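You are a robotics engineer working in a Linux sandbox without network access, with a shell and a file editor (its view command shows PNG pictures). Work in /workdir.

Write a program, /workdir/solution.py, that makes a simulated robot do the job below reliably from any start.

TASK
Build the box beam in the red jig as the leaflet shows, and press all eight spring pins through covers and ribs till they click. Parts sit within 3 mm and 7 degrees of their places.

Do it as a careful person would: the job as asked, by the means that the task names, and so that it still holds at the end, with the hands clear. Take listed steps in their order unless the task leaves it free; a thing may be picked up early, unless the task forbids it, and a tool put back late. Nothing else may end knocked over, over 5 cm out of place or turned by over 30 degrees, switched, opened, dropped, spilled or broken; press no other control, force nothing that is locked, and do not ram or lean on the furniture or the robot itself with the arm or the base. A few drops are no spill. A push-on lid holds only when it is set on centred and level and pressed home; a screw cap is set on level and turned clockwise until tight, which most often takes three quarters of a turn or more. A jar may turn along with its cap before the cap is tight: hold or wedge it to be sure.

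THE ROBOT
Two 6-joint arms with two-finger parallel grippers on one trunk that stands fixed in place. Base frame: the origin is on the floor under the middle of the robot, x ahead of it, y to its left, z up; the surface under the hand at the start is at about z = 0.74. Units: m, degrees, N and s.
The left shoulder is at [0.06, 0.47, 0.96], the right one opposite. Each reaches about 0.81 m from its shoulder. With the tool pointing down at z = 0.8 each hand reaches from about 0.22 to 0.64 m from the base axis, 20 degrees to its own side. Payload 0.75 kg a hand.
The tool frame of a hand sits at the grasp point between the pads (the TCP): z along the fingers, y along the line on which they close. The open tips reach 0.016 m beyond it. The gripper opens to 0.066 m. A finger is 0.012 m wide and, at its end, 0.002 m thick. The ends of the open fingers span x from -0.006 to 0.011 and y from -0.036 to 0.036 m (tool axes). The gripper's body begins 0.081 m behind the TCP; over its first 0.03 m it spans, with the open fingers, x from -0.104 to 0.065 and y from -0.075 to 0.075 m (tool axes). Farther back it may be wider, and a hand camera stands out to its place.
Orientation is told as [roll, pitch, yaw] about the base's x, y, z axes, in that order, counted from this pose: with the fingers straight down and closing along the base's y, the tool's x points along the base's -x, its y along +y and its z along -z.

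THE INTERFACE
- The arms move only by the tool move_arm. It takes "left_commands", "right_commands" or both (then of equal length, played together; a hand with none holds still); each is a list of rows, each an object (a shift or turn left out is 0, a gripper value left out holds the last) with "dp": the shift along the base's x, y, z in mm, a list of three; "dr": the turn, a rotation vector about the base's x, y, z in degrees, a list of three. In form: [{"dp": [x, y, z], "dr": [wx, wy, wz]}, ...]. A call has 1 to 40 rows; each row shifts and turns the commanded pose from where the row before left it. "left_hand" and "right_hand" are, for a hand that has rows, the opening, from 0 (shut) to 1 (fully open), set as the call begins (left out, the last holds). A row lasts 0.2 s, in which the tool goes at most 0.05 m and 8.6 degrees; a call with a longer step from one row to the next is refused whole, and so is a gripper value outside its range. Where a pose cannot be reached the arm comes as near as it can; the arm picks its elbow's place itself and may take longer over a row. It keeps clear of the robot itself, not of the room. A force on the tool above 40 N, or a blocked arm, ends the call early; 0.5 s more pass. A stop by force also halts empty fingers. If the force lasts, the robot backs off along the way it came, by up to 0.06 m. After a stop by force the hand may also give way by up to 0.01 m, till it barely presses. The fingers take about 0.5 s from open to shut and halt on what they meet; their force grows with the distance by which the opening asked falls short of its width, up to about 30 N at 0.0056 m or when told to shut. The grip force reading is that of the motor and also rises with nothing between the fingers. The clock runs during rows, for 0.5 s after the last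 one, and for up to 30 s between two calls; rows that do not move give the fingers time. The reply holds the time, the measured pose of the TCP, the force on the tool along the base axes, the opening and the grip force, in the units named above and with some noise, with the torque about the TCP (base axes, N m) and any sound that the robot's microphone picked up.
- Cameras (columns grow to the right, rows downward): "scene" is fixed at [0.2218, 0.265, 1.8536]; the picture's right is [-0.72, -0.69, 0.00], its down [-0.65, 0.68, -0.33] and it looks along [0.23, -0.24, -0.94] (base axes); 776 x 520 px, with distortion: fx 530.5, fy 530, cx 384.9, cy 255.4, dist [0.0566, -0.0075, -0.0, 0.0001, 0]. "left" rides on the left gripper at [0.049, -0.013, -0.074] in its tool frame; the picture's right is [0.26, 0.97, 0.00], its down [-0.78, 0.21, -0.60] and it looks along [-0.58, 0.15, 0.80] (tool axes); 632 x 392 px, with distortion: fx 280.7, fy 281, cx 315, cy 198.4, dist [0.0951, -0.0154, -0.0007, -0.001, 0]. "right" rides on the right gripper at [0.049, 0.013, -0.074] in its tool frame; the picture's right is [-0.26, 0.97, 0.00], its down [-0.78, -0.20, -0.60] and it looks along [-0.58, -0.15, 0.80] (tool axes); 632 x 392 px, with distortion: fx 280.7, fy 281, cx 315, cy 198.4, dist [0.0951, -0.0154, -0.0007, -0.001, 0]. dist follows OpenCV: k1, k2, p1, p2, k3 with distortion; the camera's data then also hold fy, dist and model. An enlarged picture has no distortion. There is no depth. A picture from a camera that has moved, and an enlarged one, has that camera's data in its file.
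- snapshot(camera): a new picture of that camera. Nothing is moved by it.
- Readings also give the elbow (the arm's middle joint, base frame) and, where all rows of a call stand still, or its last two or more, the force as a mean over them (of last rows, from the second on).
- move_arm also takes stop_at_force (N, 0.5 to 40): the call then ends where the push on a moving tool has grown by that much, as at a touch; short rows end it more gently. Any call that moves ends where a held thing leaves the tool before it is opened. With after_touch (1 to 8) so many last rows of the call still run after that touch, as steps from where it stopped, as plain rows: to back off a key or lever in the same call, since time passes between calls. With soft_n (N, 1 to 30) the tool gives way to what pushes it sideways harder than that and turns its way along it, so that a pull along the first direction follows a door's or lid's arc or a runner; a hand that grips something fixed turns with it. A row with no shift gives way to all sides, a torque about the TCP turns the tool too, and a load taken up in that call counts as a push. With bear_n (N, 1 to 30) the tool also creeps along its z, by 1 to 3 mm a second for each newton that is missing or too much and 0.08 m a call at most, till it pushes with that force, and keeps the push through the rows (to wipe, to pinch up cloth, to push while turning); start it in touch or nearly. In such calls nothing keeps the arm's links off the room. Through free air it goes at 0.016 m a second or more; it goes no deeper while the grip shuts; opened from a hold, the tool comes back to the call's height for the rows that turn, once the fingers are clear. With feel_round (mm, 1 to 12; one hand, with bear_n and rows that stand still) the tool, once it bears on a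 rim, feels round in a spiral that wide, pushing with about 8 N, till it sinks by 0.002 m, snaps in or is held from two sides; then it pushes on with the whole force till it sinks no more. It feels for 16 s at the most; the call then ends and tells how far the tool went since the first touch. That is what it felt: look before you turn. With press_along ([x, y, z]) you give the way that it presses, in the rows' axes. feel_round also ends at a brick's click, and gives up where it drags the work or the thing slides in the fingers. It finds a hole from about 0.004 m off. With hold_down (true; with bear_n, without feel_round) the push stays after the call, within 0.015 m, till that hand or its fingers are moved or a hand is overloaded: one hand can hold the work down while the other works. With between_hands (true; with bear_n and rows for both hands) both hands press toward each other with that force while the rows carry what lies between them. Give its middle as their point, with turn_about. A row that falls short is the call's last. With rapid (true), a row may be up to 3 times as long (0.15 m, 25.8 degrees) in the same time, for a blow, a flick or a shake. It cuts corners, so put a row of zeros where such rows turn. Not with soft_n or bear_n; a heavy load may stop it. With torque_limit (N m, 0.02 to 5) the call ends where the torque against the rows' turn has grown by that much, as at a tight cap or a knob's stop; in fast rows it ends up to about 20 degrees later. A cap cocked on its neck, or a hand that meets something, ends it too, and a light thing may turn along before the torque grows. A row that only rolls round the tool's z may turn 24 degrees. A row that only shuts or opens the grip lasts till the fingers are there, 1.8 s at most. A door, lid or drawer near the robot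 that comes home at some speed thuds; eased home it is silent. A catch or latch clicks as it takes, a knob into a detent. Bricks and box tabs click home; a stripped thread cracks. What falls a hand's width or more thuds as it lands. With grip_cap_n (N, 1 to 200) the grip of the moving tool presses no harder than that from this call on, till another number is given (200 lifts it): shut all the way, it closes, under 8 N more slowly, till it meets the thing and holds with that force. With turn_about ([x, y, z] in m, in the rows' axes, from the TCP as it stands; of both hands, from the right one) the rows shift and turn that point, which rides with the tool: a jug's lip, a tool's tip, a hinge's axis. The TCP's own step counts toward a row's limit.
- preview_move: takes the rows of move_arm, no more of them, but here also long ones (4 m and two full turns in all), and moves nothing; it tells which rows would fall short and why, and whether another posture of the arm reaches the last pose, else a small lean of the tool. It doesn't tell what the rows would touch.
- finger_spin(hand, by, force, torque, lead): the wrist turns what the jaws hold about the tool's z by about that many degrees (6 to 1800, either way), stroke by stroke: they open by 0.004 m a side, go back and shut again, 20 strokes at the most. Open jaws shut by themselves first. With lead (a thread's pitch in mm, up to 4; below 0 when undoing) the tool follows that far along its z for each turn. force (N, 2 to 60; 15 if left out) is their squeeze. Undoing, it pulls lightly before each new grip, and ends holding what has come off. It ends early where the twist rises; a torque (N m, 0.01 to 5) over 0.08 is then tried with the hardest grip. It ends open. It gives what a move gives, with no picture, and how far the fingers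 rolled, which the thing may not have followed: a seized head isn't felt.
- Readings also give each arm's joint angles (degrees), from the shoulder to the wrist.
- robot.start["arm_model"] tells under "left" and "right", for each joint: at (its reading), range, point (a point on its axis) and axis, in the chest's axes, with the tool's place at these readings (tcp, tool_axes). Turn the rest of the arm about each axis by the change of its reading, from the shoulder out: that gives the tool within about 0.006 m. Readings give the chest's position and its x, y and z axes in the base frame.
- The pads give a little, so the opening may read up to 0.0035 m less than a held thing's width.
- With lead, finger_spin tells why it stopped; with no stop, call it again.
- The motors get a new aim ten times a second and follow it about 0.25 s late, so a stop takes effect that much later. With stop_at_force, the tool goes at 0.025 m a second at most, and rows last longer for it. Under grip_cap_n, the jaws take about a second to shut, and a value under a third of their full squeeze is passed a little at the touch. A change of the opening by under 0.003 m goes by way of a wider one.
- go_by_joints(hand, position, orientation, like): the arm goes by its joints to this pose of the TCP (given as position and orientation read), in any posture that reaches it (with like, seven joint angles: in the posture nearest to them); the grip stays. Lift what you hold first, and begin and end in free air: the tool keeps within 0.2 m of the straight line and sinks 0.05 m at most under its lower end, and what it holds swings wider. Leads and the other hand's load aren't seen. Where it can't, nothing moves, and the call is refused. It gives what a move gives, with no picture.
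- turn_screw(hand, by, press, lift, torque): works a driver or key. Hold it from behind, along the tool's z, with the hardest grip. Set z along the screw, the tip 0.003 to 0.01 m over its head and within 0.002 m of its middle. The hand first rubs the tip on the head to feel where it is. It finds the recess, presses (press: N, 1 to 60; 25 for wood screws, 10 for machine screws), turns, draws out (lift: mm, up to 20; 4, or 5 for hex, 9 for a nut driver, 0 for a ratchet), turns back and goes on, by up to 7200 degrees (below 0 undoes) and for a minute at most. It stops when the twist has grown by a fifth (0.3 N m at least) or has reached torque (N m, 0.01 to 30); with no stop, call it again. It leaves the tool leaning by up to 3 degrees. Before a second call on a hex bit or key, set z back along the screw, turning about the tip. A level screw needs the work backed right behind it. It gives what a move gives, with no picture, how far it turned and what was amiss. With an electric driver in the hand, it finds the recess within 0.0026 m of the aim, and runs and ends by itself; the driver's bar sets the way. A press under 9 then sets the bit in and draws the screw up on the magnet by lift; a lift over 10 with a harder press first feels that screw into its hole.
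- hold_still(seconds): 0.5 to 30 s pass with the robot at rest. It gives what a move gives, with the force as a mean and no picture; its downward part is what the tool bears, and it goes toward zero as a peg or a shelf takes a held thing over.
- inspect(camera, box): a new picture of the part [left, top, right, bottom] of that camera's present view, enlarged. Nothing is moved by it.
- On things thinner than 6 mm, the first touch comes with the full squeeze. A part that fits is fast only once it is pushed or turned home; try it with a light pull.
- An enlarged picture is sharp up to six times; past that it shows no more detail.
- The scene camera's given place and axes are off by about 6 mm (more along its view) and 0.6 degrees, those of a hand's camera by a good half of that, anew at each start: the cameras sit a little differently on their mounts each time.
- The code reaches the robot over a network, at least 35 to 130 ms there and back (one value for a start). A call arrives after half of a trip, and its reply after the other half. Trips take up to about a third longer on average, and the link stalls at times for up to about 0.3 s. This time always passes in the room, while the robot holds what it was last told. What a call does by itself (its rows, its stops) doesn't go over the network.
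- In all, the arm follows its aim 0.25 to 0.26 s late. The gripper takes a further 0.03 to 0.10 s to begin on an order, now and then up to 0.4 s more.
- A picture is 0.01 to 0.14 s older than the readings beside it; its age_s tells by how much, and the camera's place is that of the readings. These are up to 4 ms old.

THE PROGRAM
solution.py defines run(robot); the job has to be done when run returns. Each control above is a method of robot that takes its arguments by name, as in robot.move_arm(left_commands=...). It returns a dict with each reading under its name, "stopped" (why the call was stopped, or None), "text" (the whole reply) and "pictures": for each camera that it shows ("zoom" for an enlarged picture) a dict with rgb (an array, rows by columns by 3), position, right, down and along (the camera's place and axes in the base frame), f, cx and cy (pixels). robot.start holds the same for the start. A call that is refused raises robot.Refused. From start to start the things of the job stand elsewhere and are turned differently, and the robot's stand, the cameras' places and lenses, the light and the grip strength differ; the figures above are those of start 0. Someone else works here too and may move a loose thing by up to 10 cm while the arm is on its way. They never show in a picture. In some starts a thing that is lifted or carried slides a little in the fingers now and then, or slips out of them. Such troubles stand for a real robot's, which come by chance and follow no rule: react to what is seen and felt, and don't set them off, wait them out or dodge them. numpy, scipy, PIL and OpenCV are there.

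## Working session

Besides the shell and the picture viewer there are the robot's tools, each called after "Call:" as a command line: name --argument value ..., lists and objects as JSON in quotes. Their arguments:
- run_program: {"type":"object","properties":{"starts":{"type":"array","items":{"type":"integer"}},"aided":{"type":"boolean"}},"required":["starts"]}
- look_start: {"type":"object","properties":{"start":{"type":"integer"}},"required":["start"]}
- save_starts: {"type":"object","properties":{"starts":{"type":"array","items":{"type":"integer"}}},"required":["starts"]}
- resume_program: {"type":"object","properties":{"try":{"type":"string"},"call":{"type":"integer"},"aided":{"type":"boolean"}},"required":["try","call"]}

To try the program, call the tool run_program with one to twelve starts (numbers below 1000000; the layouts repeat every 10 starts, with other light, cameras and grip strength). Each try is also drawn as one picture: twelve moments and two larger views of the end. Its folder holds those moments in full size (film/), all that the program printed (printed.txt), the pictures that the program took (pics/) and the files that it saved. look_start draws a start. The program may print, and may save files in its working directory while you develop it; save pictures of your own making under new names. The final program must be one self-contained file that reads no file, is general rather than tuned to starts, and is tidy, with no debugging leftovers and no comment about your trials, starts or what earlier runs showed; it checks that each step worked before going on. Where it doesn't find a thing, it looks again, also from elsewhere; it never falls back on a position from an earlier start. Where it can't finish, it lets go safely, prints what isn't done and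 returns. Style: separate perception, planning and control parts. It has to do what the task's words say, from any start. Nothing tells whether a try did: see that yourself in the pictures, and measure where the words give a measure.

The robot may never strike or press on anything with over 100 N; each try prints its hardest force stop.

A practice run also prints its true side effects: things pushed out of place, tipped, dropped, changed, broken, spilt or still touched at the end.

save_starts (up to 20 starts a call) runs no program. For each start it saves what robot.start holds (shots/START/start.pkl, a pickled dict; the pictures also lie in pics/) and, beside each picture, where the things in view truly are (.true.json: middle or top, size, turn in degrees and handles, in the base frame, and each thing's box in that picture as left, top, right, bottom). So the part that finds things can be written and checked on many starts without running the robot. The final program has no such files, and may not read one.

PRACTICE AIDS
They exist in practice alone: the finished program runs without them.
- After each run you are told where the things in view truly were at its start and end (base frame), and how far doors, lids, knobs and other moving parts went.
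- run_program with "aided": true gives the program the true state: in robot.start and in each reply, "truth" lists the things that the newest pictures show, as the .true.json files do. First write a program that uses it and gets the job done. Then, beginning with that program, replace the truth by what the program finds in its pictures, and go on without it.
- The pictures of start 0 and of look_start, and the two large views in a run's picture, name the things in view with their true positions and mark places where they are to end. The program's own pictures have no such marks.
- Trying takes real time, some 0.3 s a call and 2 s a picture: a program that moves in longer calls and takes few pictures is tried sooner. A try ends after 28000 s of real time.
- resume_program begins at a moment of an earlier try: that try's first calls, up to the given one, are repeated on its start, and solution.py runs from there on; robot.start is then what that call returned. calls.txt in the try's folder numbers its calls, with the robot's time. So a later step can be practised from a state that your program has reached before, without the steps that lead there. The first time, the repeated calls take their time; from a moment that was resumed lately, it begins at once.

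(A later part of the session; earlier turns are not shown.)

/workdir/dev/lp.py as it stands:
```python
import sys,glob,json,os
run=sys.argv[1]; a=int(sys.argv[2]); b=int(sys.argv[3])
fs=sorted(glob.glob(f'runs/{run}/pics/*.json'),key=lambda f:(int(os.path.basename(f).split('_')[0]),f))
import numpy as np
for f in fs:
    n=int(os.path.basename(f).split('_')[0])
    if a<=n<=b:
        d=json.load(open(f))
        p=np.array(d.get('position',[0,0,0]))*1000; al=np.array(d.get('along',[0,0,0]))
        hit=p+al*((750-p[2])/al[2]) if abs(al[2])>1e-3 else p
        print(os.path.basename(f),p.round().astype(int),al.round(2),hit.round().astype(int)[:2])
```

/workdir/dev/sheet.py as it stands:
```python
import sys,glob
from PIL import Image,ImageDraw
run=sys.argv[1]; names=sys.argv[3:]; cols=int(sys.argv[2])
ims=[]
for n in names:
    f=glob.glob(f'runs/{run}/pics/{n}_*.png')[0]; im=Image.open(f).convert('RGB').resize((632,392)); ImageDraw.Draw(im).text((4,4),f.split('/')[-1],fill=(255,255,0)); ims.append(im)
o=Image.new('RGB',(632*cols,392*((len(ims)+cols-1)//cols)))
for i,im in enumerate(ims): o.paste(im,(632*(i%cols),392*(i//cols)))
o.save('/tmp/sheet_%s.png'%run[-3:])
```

```bash
cd /workdir; cat src/e_planning.py
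```

```text
# ======================================================================================
# PLANNING: room for the hand, grasps, and ways from a part's place to its goal
# ======================================================================================

FULL_OPENING, EMPTY_WIDTH = 66.0, 0.45
PLATFORM = box_shape((-200, -620, 700), (190, 620, 835))
FREE_HEIGHT = TABLE + 100
HOVER = 35.0
EASY_TAKING, HARD_TAKING, HOPELESS = 5.0, 9.0, 16.0


@functools.lru_cache(maxsize=None)
def hand_shape(opening, side):
    """The room that a hand takes, in the tool's frame; all but the fingers have some to spare."""
    shape, half = Shape(), opening / 2
    sections = [(16, -3, 8, 0, 2.2), (-34, -19, 19, 3, 21), (-45, -22, 27, 3, 23), (-76, -27, 27, 3, 26)]
    for sign in (1, -1):
        rings = [[(x, sign * (half + y), z) for x, y in rectangle(*sides)] for z, *sides in sections]
        shape.solids += [np.vstack(rings[:2]), np.vstack(rings[1:])]
    camera = -13 if side == "left" else 13
    for low, high in (((-32, -78, -110), (27, 78, -73)), ((-118, -28, -143), (-55, 28, -87)),
                      ((20, camera - 17, -100), (68, camera + 17, -66)), ((-58, -36, -235), (40, 36, -106))):
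        shape.solid(rectangle(low[0], high[0], low[1], high[1]), 2, low[2], high[2])
    return shape


def hand_on_table(opening, side, tool):
    """The hand's shape, and the tool's pose lifted as far as the table would lift it."""
    hand = hand_shape(opening, side)
    return hand, shifted(tool, max(TABLE - carry(tool, hand.corners())[:, 2].min(), 0) * Z)


def depth_in(planes, points):
    """The least distance of the points from the convex solids; below zero inside."""
    if not len(planes) or not len(points):
        return np.inf
    return float((planes[..., :3] @ points.T.astype(np.float32) + planes[..., 3:]).max(1).min())


class Room:
    """What a hand may run into above the table: some shapes, each a (shape, pose)."""

    def __init__(self, things):
        self.things = [(shape, at, inverse(at), carry(at, shape.corners())) for shape, at in things]
        self.low = np.array([corners.min(0) for *_, corners in self.things]).reshape(-1, 3)
        self.high = np.array([corners.max(0) for *_, corners in self.things]).reshape(-1, 3)

    def clearance(self, shape, at, enough=8.0):
        """How far a shape stays from everything, up to enough."""
        solids = [carry(at, solid) for solid in shape.solids]
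        corners, back = np.vstack(solids), inverse(at)
        low, high = (np.array([extreme(solid, 0) for solid in solids]) for extreme in (np.min, np.max))
        meets = ((low[:, None] < self.high + enough) & (high[:, None] > self.low - enough)).all(2)
        least = enough
        for index in np.flatnonzero(meets.any(0)):
            other, there, from_there, _ = self.things[index]
            least = min(least, depth_in(other.planes(), carry(from_there, corners)),
                        depth_in(shape.planes()[meets[:, index]], carry(back @ there, other.ridges())))
        return least


def raised(model, tool, points, height):
    """The tool lifted till these points of it are at that height, and drawn in as far as the reach asks."""
    tool = shifted(tool, max(height - carry(tool, points)[:, 2].min(), 0) * Z)
    inward = -model.outward(tool)
    for _ in range(40):
        if model.joints(tool)[2] > model.linkage.crook + 19:
            break
        tool = shifted(tool, 4 * inward)
    return tool


def stand_off(model, tool, carried, room, back=40.0):
    """The tool drawn back along its fingers, and lifted till all that it carries is clear: a place to look from."""
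    tool = shifted(tool, -back * tool[:3, 2])
    for _ in range(20):
        tool = raised(model, shifted(tool, 5 * Z), np.zeros((1, 3)), 0)
        if all(room.clearance(shape, tool @ at, 15) >= 15 for shape, at in carried):
            break
    return tool


def straight(model, start, end, near):
    steps = int(np.linalg.norm(gap(start, end)) / 30) + 1
    return [model.joints(nudged(start, gap(start, end) * k / steps), near) for k in range(1, steps + 1)]


def plan_path(model, q, goal, carried, room):
    """Joint angles that lead to the goal: straight if it is near, else over the things.

    Carried is what rides on the tool, each a (shape, pose).
    """
    points = np.vstack([carry(at, shape.corners()) for shape, at in carried])
    start, end = model.tool(q), model.joints(goal)
    if np.linalg.norm(gap(start, goal)) < 100 and np.abs(end - q).max() < 30:
        path = straight(model, start, goal, q)
        if all(room.clearance(shape, model.tool(step) @ at, 12) >= 12 for step in path for shape, at in carried):
            return path
    trials = []
    for height, draw in itertools.product((0, 30, 70, 130), (0, 60, 140)):
        ups = [raised(model, tool, points, FREE_HEIGHT + height) for tool in (start, goal)]
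        ins = [shifted(up, draw * unit((model.linkage.shoulder - up[:3, 3]) * [1, 1, 0])) for up in ups]
        first, last = model.joints(ins[0], q), model.joints(ins[1], end)
        between = [model.tool(step) for step in np.linspace(first, last, int(np.abs(last - first).max() / 12) + 3)]
        least = min(min(carry(tool, points)[:, 2].min() - FREE_HEIGHT + 20 for tool in between),
                    min(room.clearance(shape, tool @ at, 25) - 15 for tool in between[1:-1] for shape, at in carried))
        path = straight(model, start, ups[0], q) + [first, last, model.joints(ups[1], end)]
        trials.append((least, path + straight(model, ups[1], goal, end)))
        if least > 9:
            break
    return max(trials, key=lambda trial: trial[0])[1]


def paced(path, top=38.0, gain=9.0):
    """Samples of a path of joint angles, one a row, that gather speed gently and slow down for corners; then a rest."""
    legs = np.diff(path, axis=0) * [10, 10, 9, 5, 5, 5]
    lengths = np.linalg.norm(legs, axis=1) + 1e-6
    marks, real = np.r_[0, np.cumsum(lengths)], np.flatnonzero(lengths > 0.5)
    bends = np.linalg.norm(np.diff(legs[real] / lengths[real, None], axis=0), axis=1)
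    corners, limits = np.r_[0, marks[real[1:]], marks[-1]], gain / np.r_[2, np.maximum(bends, gain / top), 2]
    along, speed = [0.0], 0.0
    while along[-1] < marks[-1]:
        speed = min(top, speed + gain, np.sqrt(limits ** 2 + 2 * gain * np.abs(corners - along[-1] - speed / 2)).min())
        along.append(along[-1] + speed)
    along = np.r_[along[1:], along[-1]] * marks[-1] / along[-1]
    return np.column_stack([np.interp(along, marks, angles) for angles in path.T])


def stance(model, target, tilt, swing, roll):
    """The rotation of a tool near the target that tilts away from the shoulder, is swung aside, and is rolled."""
    away = target - model.linkage.shoulder
    return about_z(np.degrees(np.arctan2(away[1], away[0])) + swing) @ about_y(-tilt) @ POINTING_DOWN @ about_z(roll)


def viewpoint(model, target, distance, tilt, swing, roll, high=0.0):
    """A tool pose whose camera faces the target, or has it high in its picture, over the fingers."""
    rotation = stance(model, target, tilt, swing, roll)
    camera = pose(rotation=rotation) @ inverse(model.fingers)
    tool = pose(target - distance * unit(camera[:3, 2] - high * camera[:3, 1]) - camera[:3, 3], rotation)
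    return raised(model, tool, hand_shape(FULL_OPENING, model.side).corners(), FREE_HEIGHT)


def best_view(model, target, distances, room, dislike):
    """The easiest free tool pose whose camera faces the target. Dislike gives a cost for the direction of the sight."""
    choices = []
    for distance, *angles in itertools.product(distances, range(0, 76, 15), range(-40, 41, 20), (-150, 150, 0)):
        tool = viewpoint(model, target, distance, *angles, 0.3)
        camera = tool @ inverse(model.fingers)
        sight = target - camera[:3, 3]
        if angle_between(sight, camera[:3, 2] - 0.3 * camera[:3, 1]) < 12 and sight[2] < -0.3 * distance:
            cost = model.strain(model.joints(tool)) + np.linalg.norm(sight) / 200 + dislike(unit(sight))
            choices.append((cost, len(choices), tool))
    hand = hand_shape(FULL_OPENING, model.side)
    return next((tool for cost, _, tool in sorted(choices) if cost < 9 and room.clearance(hand, tool, 40) >= 40), None)


class Grasp:
    """A pinch of a part: the tool's pose in the part's frame, the pinched point and the width between the pads.

    A grasp that isn't fine only serves to move the part to another place on the table.
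    The fingers may come up to the twist off square, and turn the part as they shut.
    """

    def __init__(self, tool, point, width, cost=0.0, fine=True, twist=0):
        self.tool, self.point, self.width = tool, np.array(point, float), width
        self.cost, self.fine, self.twist = cost, fine, twist

    def matches(self, width):
        return max(self.width - 4, EMPTY_WIDTH) < width < self.width + 3


def both_ways(*values):
    return [0] + [sign * value for value in values for sign in (1, -1)]


TILTS = both_ways(15, 25, 32, 37, 42, 47, 52, 58)


def fan(points, closing, up, width, floor, tilts=TILTS, **traits):
    """Pinches at some (point, cost), from above and tilted about the closing line, with the camera on either side.

    The fingers pass the point as far as they can while their lowest corner sinks no more than floor below it.
    """
    grasps = []
    for (point, cost), tilt, flip in itertools.product(points, tilts, (1, -1)):
        toward, slope = -turn(tilt * closing) @ up, np.radians(abs(tilt))
        across = np.cross(flip * closing, toward)
        depth = min((floor - 5.5 * np.sin(slope)) / np.cos(slope), 8.0)
        tool = pose(point + (depth - 16) * toward - 2.5 * across, np.c_[across, flip * closing, toward])
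        grasps.append(Grasp(tool, point, width, cost, **traits))
    return grasps


rough = functools.partial(fan, fine=False)


def side_on(grasps):
    """Adds a cost to those pinches in which the hand's camera would look along the part's z axis."""
    for grasp in grasps:
        grasp.cost += 1.5 * unit(carry(grasp.tool, (49, 0, -74)) - grasp.point)[2] ** 4
    return grasps


GRASPS = {
    CHANNEL: fan([((x, 0, 30), (x / 10) ** 2) for x in both_ways(10, 18)], Y, Z, 54, 12),
    RIB: fan([((0, y, 34), (y / 14) ** 2) for y in both_ways(8, 15)], X, Z, 18, 9, twist=15),
    BAFFLE: fan([((0, y, z), (y / 25) ** 2 + (z < 55) * 0.2) for y in both_ways(10, 19) for z in (57, 46)], X, Z, 2, 8),
    COVER: fan([((x, 0, 11), (x / 28) ** 2) for x in both_ways(15, 30, 45)], Y, Z, 15, 7, twist=46),
    PIN: side_on(fan([((0, 0, 29), 0), ((0, 0, 32), 0.5), ((0, 0, 23), 0.3)], Y, -X, 12, 5.4, twist=48)),
}
ROUGH_GRASPS = {
    RIB: rough([((0, y, 38.5), 1) for y in both_ways(6)], X, Z, 18, 9, TILTS[5:], twist=42)
    + rough([((3, y, z), 0.5) for y in both_ways(15) for z in (0.8, 37)], Z, X, 2, 8, twist=52)
    + rough([((-8, 0, 34), 3)], Y, Z, 60, 9)
    + rough([((2, 0, 37), 1)], Y, X, 49, 5.5)
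    + rough([((-8, 0, 16), 1)], Y, -X, 49, 9)
    + rough([((-8, 0, 12), 2)], Y, -Z, 49, 8)
    + rough([((0, y, 4), abs(y) / 10) for y in both_ways(12)], X, -Z, 18, 9, twist=15)
    + [grasp for up in (X, -X) for grasp in rough([((0, y, 19), 1) for y in both_ways(12)], Z, up, 38, 7.5)],
    BAFFLE: [grasp for up in (X, -X) for grasp in rough([((0, 0, 18), 1)], Y, up, 49, 1.5, TILTS[:5])]
    + rough([((0, y, 8), 1) for y in both_ways(12)], X, -Z, 2, 8)
    + [grasp for side in (1, -1) for grasp in rough([((0, 20 * side, z), 1) for z in (15, 35, 55)], X, side * Y, 2, 8)],
    COVER: rough([((x, 0, 1), 1 + (x / 28) ** 2) for x in both_ways(15, 30)], Y, -Z, 49, 8, twist=12),
    PIN: rough([((0, 0, 38), 2)], Y, -X, 14, 5.4, twist=36) + rough([((0, 0, 16), 2)], Y, -X, 12, 5.4, twist=14)
    + rough([((0, 0, 20), 1.2)], Y, -X, 12, 5.4, twist=36)
    + [grasp for side in (1, -1)
       for grasp in rough([((0, 1.5 * side, PIN_LENGTH / 2), 1.5)], Z, -X, PIN_LENGTH, 5.4,
                          side * np.array(TILTS[1::2]))],
}
SIDE_GRASPS = {
    RIB: [grasp for side in (1, -1) for points, closing, width in (([(0, 34), (0, 4)], X, 18), ([(-8, 19)], X, 2),
                                                                   ([(0, 19)], Z, 38), ([(3, 37), (3, 0.8)], Z, 2))
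          for grasp in rough([((x, 17 * side, z), 1.5) for x, z in points], closing, side * Y, width, 6)],
    COVER: rough([((x, 0, 4), 1 + (x / 28) ** 2) for x in both_ways(15, 45)], Y, Z, 49, 4)
    + [grasp for side in (1, -1)
       for grasp in rough([((x, 19 * side, 1), 1 + (x / 28) ** 2) for x in both_ways(15, 45)], Z, side * Y, 2, 6)
       + rough([((54 * side, 0, 11), 3)], Y, side * X, 15, 8)],
}
SPARES = (20, 12, 7)
TWISTS = {
    RIB: [(skew, 0) for skew in both_ways(15, 30, 42, 52)],
    COVER: [(skew, 0) for skew in both_ways(12, 24, 36, 46)],
    PIN: [(skew, roll) for roll in both_ways(14, 26, 36) for skew in both_ways(12, 24, 36, 48)
          if abs(skew) + abs(roll) <= 50],
}


class Reach:
    """What each grasp of a part costs one arm at each of some poses. Crowding is looked into only when asked.

    With twists there is one pose, and the hand comes skewed about the upright and rolled about the part's z axis
    by each of these pairs of angles; the closing fingers then turn the part square.
    """

    def __init__(self, model, kind, grasps, poses, room, spares, lift=HOVER * Z, twists=((0, 0),), held=False):
        self.model, self.kind, self.grasps, self.room, self.spares, self.held = model, kind, grasps, room, spares, held
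        self.poses, self.twists = np.repeat(poses, len(twists), 0), np.tile(twists, (len(poses), 1))
        self.tools = self.poses[:, None] @ np.array([grasp.tool for grasp in grasps])
        pivots = carry(poses[0], [grasp.point for grasp in grasps])
        for place in np.flatnonzero(self.twists.any(1)):
            rotation = about_z(self.twists[place, 0]) @ turn(self.twists[place, 1] * poses[0][:3, 2])
            self.tools[place, :, :3] = rotation @ self.tools[place, :, :3]
            self.tools[place, :, :3, 3] += pivots - pivots @ rotation.T
        lifted = pose(lift) @ self.tools
        self.cost = (model.strain(model.joints(self.tools)) + model.strain(model.joints(lifted))) / 2
        self.cost += ((self.twists != 0) + (self.twists / [24, 14]) ** 2).sum(1, keepdims=True)
        self.cost[np.abs(self.twists).max(1, keepdims=True) > [grasp.twist for grasp in grasps]] = np.inf
        self.cost += (np.maximum(np.degrees(np.arccos(-self.tools[..., 2, 2].clip(-1, 1))) - 52, 0) / 8) ** 2
        floor = TABLE - 2 - 3 * held - np.abs(self.twists[:, 1:]) / 25
        for width in {grasp.width for grasp in grasps}:
            corners = hand_shape(width, model.side).corners()
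            lowest = (self.tools[..., 2, :3] @ corners.T).min(-1) + self.tools[..., 2, 3]
            self.cost[(lowest < floor) & [grasp.width == width for grasp in grasps]] = np.inf
        self.own, self.fine = np.array([grasp.cost for grasp in grasps]), np.array([grasp.fine for grasp in grasps])
< truncated lines 277-427 >
...d.centre), (x, y, 920))
             for lean in leans for yaw in range(0, 360, 30) for x, y in ((340, 0), (400, 50), (400, -50))]
    return spots, np.array([0.7 * (spot[2, 2] < 0.9) + 3 * (kind is not BAFFLE) for spot in spots])


def pressing_move(models, at, room):
    """The best pinch of a standing pin's plunger in which the fingers' lowest corners bear on its collar."""
    collar, grasps, moves = PIN_COLLAR * Z, [], []
    for grasp in fan([(collar, 0)], Y, Z, 7, 0)[2:]:
        corner = min(([x, 0, 16] for x in (-2.5, 7.5)), key=lambda corner: grasp.tool[2, :3] @ corner)
        tool = shifted(grasp.tool, collar - carry(grasp.tool, corner))
        grasps.append(Grasp(tool, collar, 7, (angle_between(tool[:3, 2], -Z) / 40) ** 2))
    poses = [at @ level_pose((0, 0, 0), yaw) for yaw in range(0, 180, 12)]
    for model in models:
        reach = Reach(model, PIN, grasps, poses, room, (14, 9), 15 * Z, held=True)
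        index, cost = reach.easiest()
        if np.isfinite(cost):
            moves.append(Move(cost, reach, index, at))
            moves[-1].approach = inverse(at) @ reach.tools[reach.cost[:, index].argmin(), index]
    return min(moves, key=Move.rank, default=None)


class Push:
    """A push with shut fingers: the tool's pose at its beginning, its way, and where the part should end.

    It has a cost of its own, and that of getting hold of the part afterwards.
    """

    def __init__(self, own, afterwards, side, approach, way, outcome):
        self.own, self.afterwards = own, afterwards
        self.side, self.approach, self.way, self.outcome = side, approach, way, outcome

    def cost(self):
        return self.own + self.afterwards


def pushed(kind, at, room, contact, way):
    """Where a part goes if a fingertip that touches it at a point goes a level way; None if it would jam.

    A pin doesn't swing round the fingertip as the others do: it rolls on, in a wide arc round its thinner end.
    """
    inertia = (np.ptp(kind.shape.corners(), axis=0) ** 2).sum() / 16
    contact = carry(inverse(at), contact)
    for step in [way / 6] * 6:
        middle = kind.middle(at)
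        lever = (carry(at, contact) - middle) * [1, 1, 0]
        slide = step if kind is PIN else (inertia * step + lever * (lever @ step)) / (inertia + lever @ lever)
        spin = np.cross(at[:3, 2], slide) * Z / 220 if kind is PIN else np.cross(lever, slide) / inertia
        at = pose(middle + slide, turn(np.degrees(spin))) @ shifted(at, -middle)
    asides = [0 * way] + [length * about_z(angle) @ unit(way) for length in (3, 7) for angle in (0, 45, -45, 90, -90)]
    ends = (shifted(at, aside) for aside in asides)
    return next((end for end in ends if room.clearance(kind.shape, end, 1) > -0.5), None)


def pushing_tools(model, contact):
    """Poses of the shut hand in which its fingertips are over a point, and as low as that point."""
    rotations = np.array([stance(model, contact, tilt, swing, roll) for tilt in (0, 12, 22, 30, 37, 43, 49, 55)
                          for swing in range(-60, 61, 15) if tilt or not swing for roll in range(-150, 151, 30)])
    tips = hand_shape(0, model.side).solids[0][:4] @ rotations.transpose(0, 2, 1)
    return np.array([pose(contact - [*tip.mean(0)[:2], tip[:, 2].min()], rotation)
                     for tip, rotation in zip(tips, rotations)])


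def push_start(model, kind, at, room, contact, way):
    """The best pose of the shut hand beside a point of a part from which it can go that way, and its cost."""
    hand, own, tools = hand_shape(0, model.side), Room([(kind.shape, at)]), pushing_tools(model, contact)
    costs = sum(model.strain(model.joints(pose(by) @ tools)) for by in (-8 * unit(way), way, HOVER * Z)) / 3
    costs[(tools[:, 2, :3] @ hand.corners().T).min(1) + tools[:, 2, 3] < TABLE] = np.inf
    choices, stops = [(np.inf, 0, None)], int(np.linalg.norm(way) / 5) + 2
    for k in [k for k in np.argsort(costs + np.arange(len(tools)) / 400)[:90] if costs[k] < 9]:
        starts = (shifted(tools[k], -back * unit(way)) for back in (4, 6, 9, 13, 18))
        start = next((start for start in starts
                      if all(own.clearance(hand, shifted(start, rise * Z), 2) > 1.2 for rise in (0, 8, 20))), None)
        if start is None:
            continue
        extremes = np.array([shifted(start, by) for by in (-2 * Z, HOVER * Z, way + 4 * unit(way))])
        least, strain = 4, model.strain(model.joints(extremes))
        for by in (0 * Z, way, 8 * Z, 20 * Z, way + 8 * Z, *np.linspace(0 * Z, way, stops)[1:-1]):
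            least = min(least, room.clearance(hand, shifted(start, by), 4)) if least > 0.5 else 0
        if least > 0.5 and np.isfinite(strain).all():
            choices.append((strain.mean() / 2 + (4 - least) ** 2 / 4, k, start))
            if least > 3 or len(choices) > 8:
                break
    cost, _, start = min(choices)
    return cost, start


def pushing_points(kind, at):
    """Points round a part's foot, each with a direction in which it can be pushed there."""
    corners, points = carry(at, kind.shape.corners()), []
    if kind is PIN:
        along, middle = unit(at[:3, 2] * [1, 1, 0]), np.r_[kind.middle(at)[:2], corners[:, 2].min()]
        return ([(middle + 2 * along - 6 * across, across) for across in (np.cross(Z, along), np.cross(along, Z))]
                + [(middle - PIN_LENGTH / 2 * end, about_z(swing) @ end)
                   for end in (along, -along) for swing in (0, 22, -22)])
    outline = np.insert(cv2.convexHull(corners[:, :2].astype(np.float32))[:, 0], 2, corners[:, 2].min(), axis=1)
    for a, b in zip(outline, np.roll(outline, -1, 0)):
        for point in np.linspace(a, b, int(np.linalg.norm(b - a) / 10) + 3)[1:-1]:
            if all(np.linalg.norm(point - other) > 0.12 * np.ptp(outline, axis=0).max() for other, _ in points):
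                points.append((point, unit(np.cross(Z, b - a))))
    return [(point, about_z(swing) @ inward) for point, inward in points for swing in (0, 25, -25)]


def push_options(models, kind, at, room, table_edge):
    """For each point and direction the push of the best length, as (point, way, outcome); the most promising first."""
    options = []
    for contact, direction in pushing_points(kind, at):
        outcomes = []
        for length in (12, 22, 35, 55):
            outcome = pushed(kind, at, room, contact, length * direction)
            if outcome is None or abs(gap(at, outcome)[5]) > 65 or kind.middle(outcome)[0] < table_edge + 40:
                break
            sources = takings(models, kind, outcome, room, twisted=False)
            ease = min(min((source.cost + source.own).min() for source in sources), HOPELESS)
            outcomes.append((ease - room.clearance(kind.shape, outcome, 20) / 4 + length / 30, length, outcome))
        options += [(score, contact, length * direction, outcome) for score, length, outcome in sorted(outcomes)[:1]]
    return [option[1:] for option in sorted(options, key=lambda option: option[0])]


def freeing_push(models, kind, at, room, table_edge, tried=0, further=1):
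    """A push after which, or after further ones, a part can be taken well. Once some were tried, others are chosen.

    The fingers easily glance off a pin's end, so a push there counts as harder.
    """
    pushes, tall = [], np.ptp(carry(at, kind.shape.corners())[:, 2]) > 10
    for contact, way, outcome in push_options(models, kind, at, room, table_edge):
        for model, height in itertools.product(models, (1.5, 5, 8)[:1 + 2 * tall]):
            cost, start = push_start(model, kind, at, room, contact + height * Z, way)
            if start is not None:
                ends = (pushed(kind, at, room, contact, share * way) for share in (0.75, 1.2))
                costs = [np.inf if end is None else taking_cost(models, kind, end, room, HOPELESS) for end in ends]
                endwise = kind is PIN and abs(unit(way) @ at[:3, 2]) > 0.7
                pushes.append(Push(cost + height / 10 + 2 * endwise, np.minimum(costs, HOPELESS).mean(), model.side,
                                   inverse(at) @ start, way + 4 * unit(way), outcome))
                break
        if len(pushes) >= 8 + tried or sum(push.cost() < 3 for push in pushes) > tried:
            break
    pushes.sort(key=Push.cost)
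    for push in pushes[:4] if pushes and further and pushes[0].cost() > 8 else []:
        following = freeing_push(models, kind, push.outcome, room, table_edge, 0, further - 1)
        push.afterwards = min(push.afterwards, following.cost() + 1 if following else np.inf)
    return sorted(pushes, key=Push.cost)[tried % len(pushes)] if pushes else None


def free_table(room, nearest):
    """Places on the near part of the table, from that x on, and how far each lies from the things round it."""
    places = np.array([(x, y) for x in np.arange(nearest, 520, 22) for y in range(-396, 397, 22)])
    free = np.full(len(places), 200.0)
    for shape, _, _, corners in room.things:
        if shape is not PLATFORM:
            outline = cv2.convexHull(corners[:, :2].astype(np.float32))
            free = np.minimum(free, [-cv2.pointPolygonTest(outline, tuple(place), True) for place in places])
    return places, free


def table_spots(kind, room, table_edge):
    """Poses in which a part can be set down on free table, and a cost for being near other things."""
    radius = np.linalg.norm(carry(kind.rests[0], kind.shape.corners())[:, :2], axis=1).max()
    places, free = free_table(room, table_edge + radius + 15)
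    costs = (np.maximum(radius + 45 - free, 0) / 30) ** 2 + (places[:, 0] < table_edge + radius + 30) * 0.2
    chosen = []
    for k in np.argsort(costs + np.abs(places[:, 1]) / 300):
        if free[k] > 0.7 * radius + 12 and all(np.linalg.norm(places[k] - places[j]) > 30 for j in chosen):
            chosen.append(k)
    spots = [(level_pose((*places[k], TABLE), yaw) @ kind.rests[0], costs[k], free[k] > radius + 10)
             for k in chosen[:36] for yaw in range(0, 360 // len(kind.twins), 18)]
    spots = [(at, cost) for at, cost, roomy in spots if roomy or room.clearance(kind.shape, at, 10) >= 10]
    return [at for at, _ in spots], np.array([cost for _, cost in spots])


def dropping_tool(model, room, table_edge):
    """The hand pointing down, with its fingertips just over the freest part of the table that it reaches with ease."""
    places, free = free_table(room, table_edge + 60)
    tools = np.array([pose((*place, TABLE + 17), POINTING_DOWN) for place in places])
    strain = model.strain(model.joints(pose(50 * Z) @ tools))
    return tools[np.argmin(strain - np.minimum(free, places[:, 0] - table_edge - 30).clip(None, 90) / 10)]


def walled_off(at, channel):
    """Whether a place is behind the beam and midway between the arms: a pin that rolls there is soon out of reach."""
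    return at[0, 3] > channel[0, 3] + 55 and abs(at[1, 3]) < 160


def stands_in_hole(at, home):
    return np.linalg.norm((at - home)[:2, 3]) < 3 and at[2, 3] - home[2, 3] < 11 and angle_between(at[:3, 2], Z) < 12


def sunk(at, home):
    """Whether a pin is deeper in its hole than it gets without being pressed."""
    return np.linalg.norm((at - home)[:2, 3]) < 6 and at[2, 3] - home[2, 3] < 5.5


class Goal:
    """A part's place in the beam: the poses that fill it, and how far above them the part first meets the rest."""

    def __init__(self, kind, in_channel, rise):
        self.kind, self.in_channel, self.rise = kind, in_channel, rise

    def filled(self, channel):
        return self.kind.shape, channel @ self.in_channel

    def poses(self, channel):
        turns = [level_pose((0, 0, 0), yaw) for yaw in range(0, 360, 12)] if self.kind is PIN else self.kind.twins
        return [channel @ self.in_channel @ twin for twin in turns]


class Planner:
    """Finds the first carry of the cheapest way that takes a part to its goal.

    If other goals come first, the part is laid ready for the time when their parts are in the room too.
    """

    def __init__(self, models, goal, earlier_goals, channel, shapes, table_edge):
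        self.models, self.goal, self.kind, self.table_edge = models, goal, goal.kind, table_edge
        self.room, self.later_room = Room(shapes), Room(shapes + [other.filled(channel) for other in earlier_goals])
        self.poses, self.due = goal.poses(channel), not earlier_goals
        self.ends = [self.end(model, GRASPS[self.kind]) for model in models]

    def end(self, model, grasps, held=False):
        """The grasps at the goal. A cover is rolled toward the far wall there, which takes more reach."""
        lift = (self.goal.rise + 12) * Z + 18 * X * (self.kind is COVER)
        return Reach(model, self.kind, grasps, self.poses, self.later_room, (4,), lift, held=held)

    def from_table(self, at, failures):
        sources = takings(self.models, self.kind, at, self.room, failures)
        moves = [direct_move(source, self.end(source.model, source.grasps)) for source in sources * self.due]
        return self.best(sources, list(filter(None, moves)))

    def from_hand(self, model, grasp):
        source = Reach(model, self.kind, [grasp], self.poses[:1], self.room, (4,), held=True)
        source.cost[:], source.openings[0, 0] = 0, None
        move = self.due and direct_move(source, self.end(model, [grasp], held=True))
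        return move if move and move.cost < 8 else self.best([source], [move] if move else [])

    def best(self, sources, moves):
        """The best of these moves, and of those that lead to the goal by way of the table or of the other hand."""
        def limit():
            return min([move.rank() for move in moves], default=60)

        sources = [source for source in sources if np.isfinite(source.easiest()[1])]
        if sources and self.kind is not BAFFLE and limit() > 0.3:
            poses, costs = table_spots(self.kind, self.later_room, self.table_edge)
            takes = [(Reach(end.model, self.kind, end.grasps, poses, self.later_room, (20,)), end)
                     for end in self.ends if poses and np.isfinite(end.cost).any()]
            for source in sources * bool(takes):
                put = Reach(source.model, self.kind, source.grasps, poses, self.room, (20,), held=source.held)
                for take, end in takes:
                    moves += filter(None, [staged_move(source, put, take, end, costs, limit())])
        if self.kind in (RIB, BAFFLE, COVER) and limit() > (0.3 if self.kind is BAFFLE else 6):
            poses, costs = meeting_spots(self.kind)
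            for source, end in itertools.product(sources, self.ends):
                if end.model is not source.model:
                    give, take = (Reach(reach.model, self.kind, reach.grasps, poses, Room([]), (20,), 0 * Z)
                                  for reach in (source, end))
                    moves += filter(None, [handed_move(source, give, take, end, costs, limit())])
        return min(moves, key=Move.rank, default=None)
```

```bash
cd /workdir; sed -n 275,430p src/e_planning.py; python3 dev/sheet.py 061_start180 2 095 097 125 883; python3 dev/sheet.py 061_start187 2 065 091 094 851 853 875
```

```text
            self.cost[(lowest < floor) & [grasp.width == width for grasp in grasps]] = np.inf
        self.own, self.fine = np.array([grasp.cost for grasp in grasps]), np.array([grasp.fine for grasp in grasps])
        self.openings = {}

    def check(self, place, index):
        """Adds the cost of crowding and picks the opening; tells whether that had been done before."""
        if (place, index) in self.openings:
            return True
        own = Room([] if self.held else [(self.kind.shape, self.poses[place])])
        tool, choices = self.tools[place, index], []
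        width, skewed, side = self.grasps[index].width, self.twists[place, 0] != 0, self.model.side
        for rank, spare in enumerate((18, 26, 38, 54) if skewed else self.spares):
            opening = min(width + spare, FULL_OPENING)
            (hand, landed), least = hand_on_table(opening, side, tool), 5.0
            for above in (shifted(landed, rise * Z) for rise in (0, 10, 24)):
                least = min(least, self.room.clearance(hand, above, 5.0))
                if least < 0.2 or own.clearance(hand, above, 3.0) < (1.7 if skewed else 0.8):
                    break
            else:
                shutting = (self.room.clearance(*hand_on_table(part, side, tool), 1)
                            for part in np.arange(opening - 8, width, -8))
                if landed[2, 3] < tool[2, 3] + 9 and all(clearance > 0 for clearance in shutting):
                    choices.append((0.3 * rank + ((5 - least) / 3) ** 2, opening))
                    if least >= 5:
                        break
        if choices and skewed:
            squared = tool @ inverse(self.grasps[index].tool)
            choices = choices if self.room.clearance(self.kind.shape, squared, 1.0) > 0 else []
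        crowding, self.openings[place, index] = min(choices, default=(np.inf, None))
        self.cost[place, index] += crowding
        return False

    def check_best(self, index):
        return self.check(self.cost[:, index].argmin(), index)

    def easiest(self, limit=np.inf):
        """The cheapest grasp that has room, and its cost; that is infinite if none stays under the limit."""
        while True:
            total = self.cost.min(0) + self.own
            index = total.argmin()
            if not total[index] < limit:
                return index, np.inf
            if self.check_best(index):
                return index, total[index]


def takings(models, kind, at, room, failures=0, twisted=True):
    """For each arm, the ways to take a part up from where it lies. Each failure brings other ways to the fore."""
    grasps = GRASPS[kind] + ROUGH_GRASPS.get(kind, []) + ([] if kind.lies_flat(at) else SIDE_GRASPS.get(kind, []))
    grasps = [grasp for grasp in grasps if at[2, :3] @ grasp.tool[:3, 2] < -0.35] or grasps
    twists = TWISTS[kind] if twisted and kind in TWISTS else [(0, 0)]
    sources = [Reach(model, kind, grasps, [at], room, SPARES, twists=twists) for model in models]
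    for source in sources * (failures > 1):
        source.cost += 3 * np.random.default_rng(failures).random(len(source.grasps))
    for source in sources * (kind is CHANNEL):
        loads = [source.model.linkage.loads(q, kind.weight)[1] for q in source.model.joints(source.tools[0])]
        source.cost += (np.maximum(np.array(loads) + 0.6 - SHOULDER_STRENGTH, 0) / 0.6) ** 2
    return sources


def taking_cost(models, kind, at, room, limit=np.inf):
    return min(source.easiest(limit)[1] for source in takings(models, kind, at, room))


class Move:
    """One carry of a part: who takes it and how, and whether it goes to its goal, the table or the other hand."""

    def __init__(self, cost, source, index, destination, final=False, taker=None):
        place, grasp = source.cost[:, index].argmin(), source.grasps[index]
        self.cost, self.side = cost, source.model.side
        self.twist, self.taking_cost = source.twists[place], source.cost[place, index]
        fine = grasp.fine and not (source.kind is PIN and self.twist.any())
        self.grasp = Grasp(grasp.tool, grasp.point, grasp.width, 0, fine, grasp.twist)
        self.approach = inverse(source.poses[place]) @ source.tools[place, index]
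        self.opening = source.openings[place, index]
        self.destination, self.final, self.taker = destination, final, taker

    def rank(self):
        return self.cost - 2.5 * self.final

    def still_fits(self, model, kind, at, room):
        """Whether the grasp is about as good with the part in this pose; the opening is picked anew."""
        reach = Reach(model, kind, [self.grasp], [at], room, SPARES, twists=[self.twist])
        reach.check(0, 0)
        self.opening = reach.openings[0, 0]
        return reach.cost[0, 0] < self.taking_cost + 2.5


def direct_move(source, goal):
    """Takes the part to its goal in the grasp in which it is picked up; the goal has the source's grasps."""
    while True:
        twisted = source.twists[source.cost.argmin(0)].any(1)
        total = source.cost.min(0) + goal.cost.min(0) + source.own + 3 * twisted
        total[~source.fine | twisted & (source.kind is PIN)] = np.inf
        index = total.argmin()
        if not np.isfinite(total[index]):
            return None
        if source.check_best(index) and goal.check_best(index):
            return Move(total[index], source, index, goal.poses[goal.cost[:, index].argmin()], final=True)


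def staged_move(source, put, take, goal, spot_costs, limit):
    """Sets the part down where an arm can take it again in a grasp that suits the goal."""
    while True:
        first, second = source.cost.min(0) + source.own / 2 + put.cost, take.cost + goal.cost.min(0) + goal.own
        total = first.min(1) + second.min(1) + spot_costs
        spot = total.argmin()
        if not total[spot] < limit:
            return None
        one, two = first[spot].argmin(), second[spot].argmin()
        if source.check_best(one) and goal.check_best(two) and put.check(spot, one) and take.check(spot, two):
            return Move(total[spot], source, one, put.poses[spot])


def handed_move(source, give, take, goal, spot_costs, limit):
    """Holds the part out so that the other hand can take it in a grasp that suits the goal.

    From a rough grasp any fine one is a gain, even if it doesn't suit the goal.
    """
    meeting = np.full((len(give.grasps), len(take.grasps)), np.inf)
    for giving, taking in zip(give.cost + spot_costs[:, None], take.cost):
        meeting = np.minimum(meeting, giving[:, None] + taking)
    meeting[give.tools[0, :, :3, 2] @ take.tools[0, :, :3, 2].T > 0.3] = np.inf
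    tried, detour = set(), np.where(source.fine, np.inf, 8)[:, None]
    while True:
        picking = source.cost.min(0) + source.own / 2
        total = meeting + picking[:, None] + np.minimum(goal.cost.min(0), detour) + goal.own
        one, two = np.unravel_index(total.argmin(), total.shape)
        if not total[one, two] < limit:
            return None
        if not (source.check_best(one) and goal.check_best(two)):
            continue
        spot = (give.cost[:, one] + take.cost[:, two] + spot_costs).argmin()
        opening = min(take.grasps[two].width + 16, FULL_OPENING)
        if (one, two) in tried:
            taking = Reach(take.model, take.kind, [take.grasps[two]], [take.poses[spot]], take.room, (16,))
            taking.openings[0, 0] = opening
            return Move(total[one, two], source, one, give.poses[spot], taker=Move(0, taking, 0, None))
        giver = Room([(hand_shape(min(give.grasps[one].width + 16, FULL_OPENING), give.model.side),
                       give.tools[spot, one])])
        hand, tool = hand_shape(opening, take.model.side), take.tools[spot, two]
        least = 12
        for by in (0 * Z, -20 * tool[:3, 2], -45 * tool[:3, 2], 20 * give.tools[spot, one, :3, 2], 12 * Z, -12 * Z):
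            least = min(least, giver.clearance(hand, shifted(tool, by), 12)) if least > 4 else 0
        meeting[one, two] += ((12 - least) / 6) ** 2 if least > 4 else np.inf
        tried.add((one, two))


def meeting_spots(kind):
    """Poses in which a part can be held out between the arms, and a cost for not being upright."""
    ups = [up for up in itertools.product((0, 1, -1), repeat=3) if any(up)]
    leans = [turn(unit(np.cross(up, Z) + 1e-6 * X) * angle_between(up, Z)) for up in ups]
    spots = [shifted(pose(rotation=about_z(yaw) @ lean) @ pose(-kind.centre), (x, y, 920))
             for lean in leans for yaw in range(0, 360, 30) for x, y in ((340, 0), (400, 50), (400, -50))]
    return spots, np.array([0.7 * (spot[2, 2] < 0.9) + 3 * (kind is not BAFFLE) for spot in spots])
```

View /tmp/sheet_180.png

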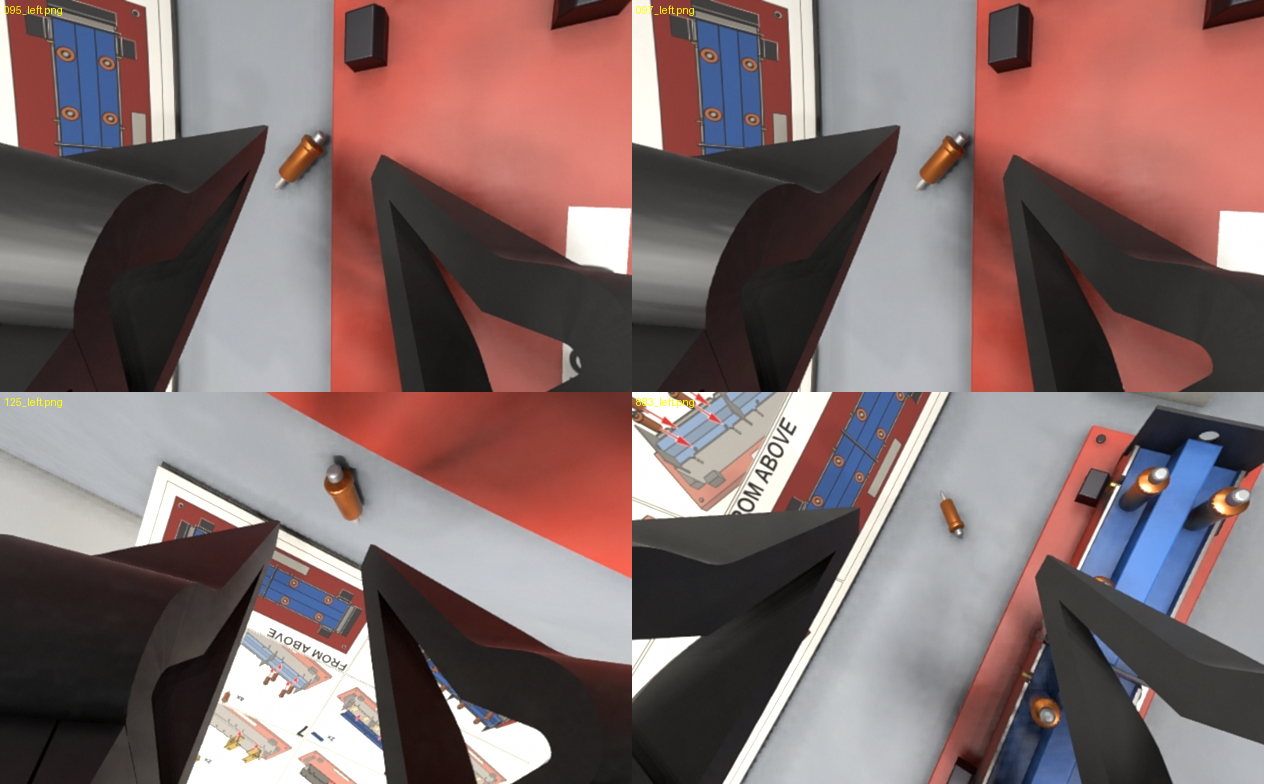

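View /tmp/sheet_187.png

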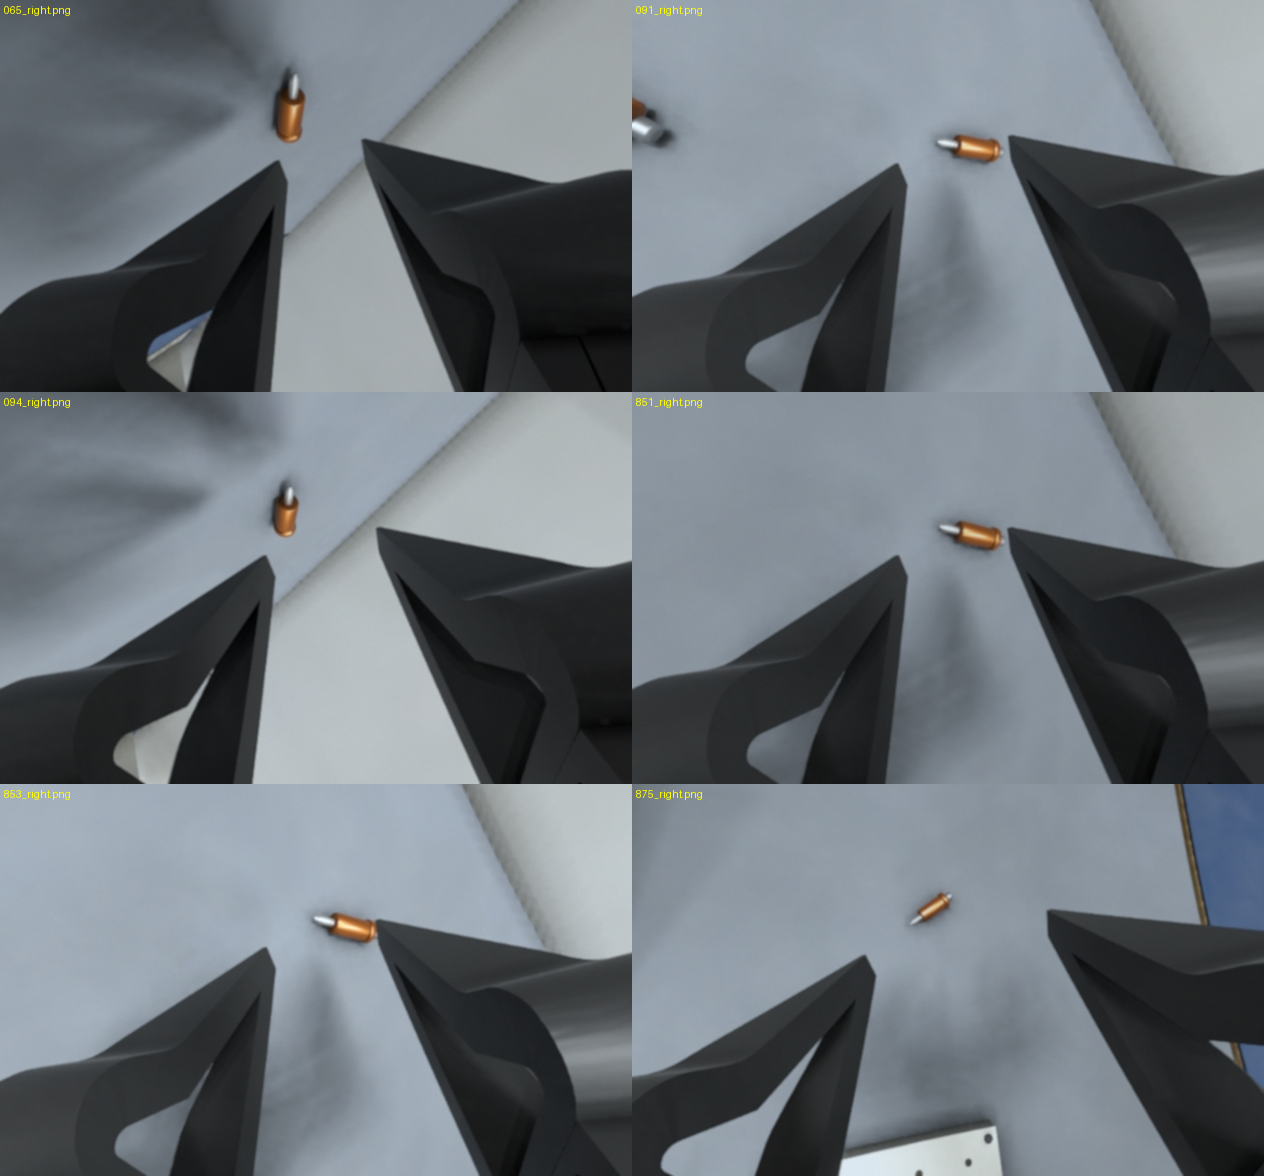

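```bash
cd /workdir; python3 dev/lp.py 061_start183 560 9999 | grep -v zoom | awk '{printf "%s\n",$0}' | cut -c1-70 | head -130
```

```text
568_right.json [ 239 -212  820] [ 0.85 -0.46 -0.24] [ 487 -346]
571_right.json [483  23 958] [ 0.08  0.18 -0.98] [499  62]
575_right.json [520  23 959] [-0.13 -0.02 -0.99] [492  19]
589_right.json [527  37 929] [-0.14 -0.02 -0.99] [501  34]
599_right.json [526  39 905] [-0.12 -0.   -0.99] [507  38]
601_right.json [528  39 951] [-0.12 -0.01 -0.99] [503  38]
603_right.json [516  18 960] [-0.12  0.   -0.99] [490  19]
606_left.json [255 120 979] [ 0.94 -0.3  -0.14] [1750 -355]
619_right.json [522  30 929] [-0.13 -0.   -0.99] [499  29]
628_right.json [522  32 909] [-0.13  0.01 -0.99] [501  33]
631_right.json [517  16 967] [-0.14  0.01 -0.99] [486  17]
633_right.json [353 -14 953] [ 0.88  0.27 -0.39] [804 127]
635_right.json [ 491 -127  953] [ 0.2   0.88 -0.44] [583 281]
650_left.json [459  93 988] [ 0.02 -0.41 -0.91] [464 -15]
655_right.json [ 370 -302  932] [-0.4   0.41 -0.82] [ 283 -212]
657_right.json [521 -34 989] [-0.27  0.29 -0.92] [451  42]
659_right.json [362  36 984] [ 0.45 -0.08 -0.89] [482  14]
662_right.json [339 -97 927] [ 0.61 -0.11 -0.78] [ 478 -121]
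665_right.json [ 631 -168  944] [-0.18  0.35 -0.92] [593 -93]
667_right.json [ 666 -380  946] [ 0.11  0.38 -0.92] [ 689 -298]
669_right.json [ 503 -534  930] [ 0.55  0.16 -0.82] [ 625 -498]
671_right.json [ 417 -292  928] [-0.15 -0.6  -0.79] [ 384 -429]
674_right.json [388  50 948] [-0.21  0.34 -0.92] [342 124]
676_right.json [ 537  -22 1002] [ 0.09  0.49 -0.87] [563 120]
679_right.json [402 -20 968] [ 0.44  0.49 -0.75] [531 123]
684_left.json [671 366 946] [ 0.11 -0.39 -0.91] [694 282]
687_left.json [594 469 930] [-0.36  0.48 -0.8 ] [514 578]
689_left.json [441 309 929] [-0.46  0.37 -0.81] [340 392]
691_left.json [341  36 919] [ 0.92  0.07 -0.39] [742  65]
696_right.json [ 234 -235  914] [ 0.77 -0.19 -0.61] [ 442 -286]
698_right.json [366  48 979] [ 0.45 -0.08 -0.89] [484  26]
701_right.json [ 279 -317  898] [ 0.09  0.26 -0.96] [ 292 -278]
708_right.json [ 285 -327  880] [ 0.08  0.24 -0.97] [ 296 -294]
710_right.json [284 -80 878] [ 0.29  0.06 -0.95] [323 -72]
720_left.json [330 -53 884] [-0.12  0.04 -0.99] [313 -47]
727_left.json [317 -73 874] [-0.13  0.03 -0.99] [301 -69]
729_left.json [405  13 888] [ 0.97  0.22 -0.13] [1395  235]
743_left.json [419  14 860] [ 0.97  0.21 -0.14] [1168  176]
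745_left.json [420  16 905] [ 0.97  0.21 -0.14] [1457  247]
747_left.json [291 -16 872] [ 0.1   0.36 -0.93] [304  31]
754_left.json [334  37 884] [-0.13  0.05 -0.99] [317  45]
761_left.json [315  13 874] [-0.12  0.04 -0.99] [300  19]
763_left.json [401  14 879] [ 0.97  0.21 -0.09] [1734  297]
773_left.json [421  17 853] [ 0.97  0.21 -0.11] [1369  217]
775_left.json [422  18 899] [ 0.97  0.21 -0.11] [1791  319]
777_left.json [395  14 871] [ 0.98  0.2  -0.03] [4626  894]
780_right.json [ 463 -225  970] [ 0.15  0.97 -0.2 ] [628 835]
795_left.json [420  16 838] [0.98 0.2  0.01] [-5812 -1286]
812_left.json [421  14 835] [0.98 0.2  0.07] [-833 -243]
814_left.json [422  14 880] [0.98 0.2  0.06] [-1569  -398]
842_left.json [552 102 987] [-0.23 -0.33 -0.92] [493  17]
844_left.json [400  70 964] [ 0.44 -0.46 -0.77] [521 -57]
847_left.json [511  65 948] [ 0.11  0.28 -0.95] [534 122]
868_left.json [504  62 944] [ 0.11  0.28 -0.95] [527 120]
897_left.json [460  80 987] [ 0.01 -0.41 -0.91] [464 -28]
901_left.json [546 196 961] [-0.35 -0.49 -0.79] [452  64]
904_left.json [501  66 949] [ 0.11  0.28 -0.95] [525 123]
925_left.json [485  85 988] [-0.13 -0.39 -0.91] [451 -15]
930_right.json [ 400 -215  885] [-0.14  0.08 -0.99] [ 380 -204]
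937_right.json [ 408 -188  876] [-0.14  0.09 -0.99] [ 390 -177]
940_right.json [311 111 874] [-0.16 -0.01 -0.99] [291 109]
951_left.json [295  82 889] [ 0.17  0.01 -0.99] [319  84]
958_left.json [286 100 875] [ 0.17  0.01 -0.99] [308 101]
960_left.json [397  16 878] [ 0.98  0.2  -0.02] [8330 1655]
973_left.json [418  18 847] [ 0.98  0.19 -0.03] [3702  659]
987_left.json [417  16 843] [0.98 0.2  0.04] [-1885  -455]
1004_left.json [411  14 845] [0.98 0.2  0.03] [-2708  -625]
1006_left.json [411  14 891] [0.98 0.2  0.03] [-4237  -957]
1008_left.json [278 -39 867] [ 0.24  0.56 -0.79] [314  44]
1016_left.json [332  37 882] [-0.13  0.05 -0.99] [315  44]
1024_left.json [312  14 874] [-0.13  0.03 -0.99] [296  18]
1026_left.json [403  12 885] [ 0.97  0.22 -0.13] [1434  245]
1030_left.json [422  17 855] [ 0.97  0.21 -0.13] [1233  192]
1032_left.json [423  17 901] [ 0.97  0.22 -0.12] [1628  292]
1034_left.json [399  13 875] [ 0.98  0.21 -0.03] [4289  849]
1036_right.json [ 466 -225  974] [ 0.15  0.97 -0.2 ] [633 841]
1048_left.json [421  16 846] [ 0.98  0.19 -0.01] [7417 1366]
1050_left.json [424  17 894] [ 0.98  0.2  -0.01] [20371  4055]
1052_left.json [394  13 866] [0.98 0.2  0.06] [-1656  -396]
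1056_left.json [415  15 837] [0.98 0.2  0.07] [-815 -239]
1064_left.json [420  15 836] [0.98 0.2  0.06] [-1030  -286]
1066_left.json [420  14 885] [0.98 0.2  0.06] [-1803  -445]
1068_left.json [389  38 853] [ 0.98 -0.01  0.17] [-202   43]
1071_right.json [ 469 -170  949] [ 0.16  0.97 -0.19] [628 823]
1088_left.json [414  34 817] [0.97 0.   0.24] [140  34]
1090_left.json [414  34 864] [0.97 0.01 0.24] [-47  31]
```

```bash
cd /workdir; python3 dev/sheet.py 061_start183 3 571 599 628 631 650 659 729 743 745 763 773 777 795 812 842
```

```text
(no output)
```

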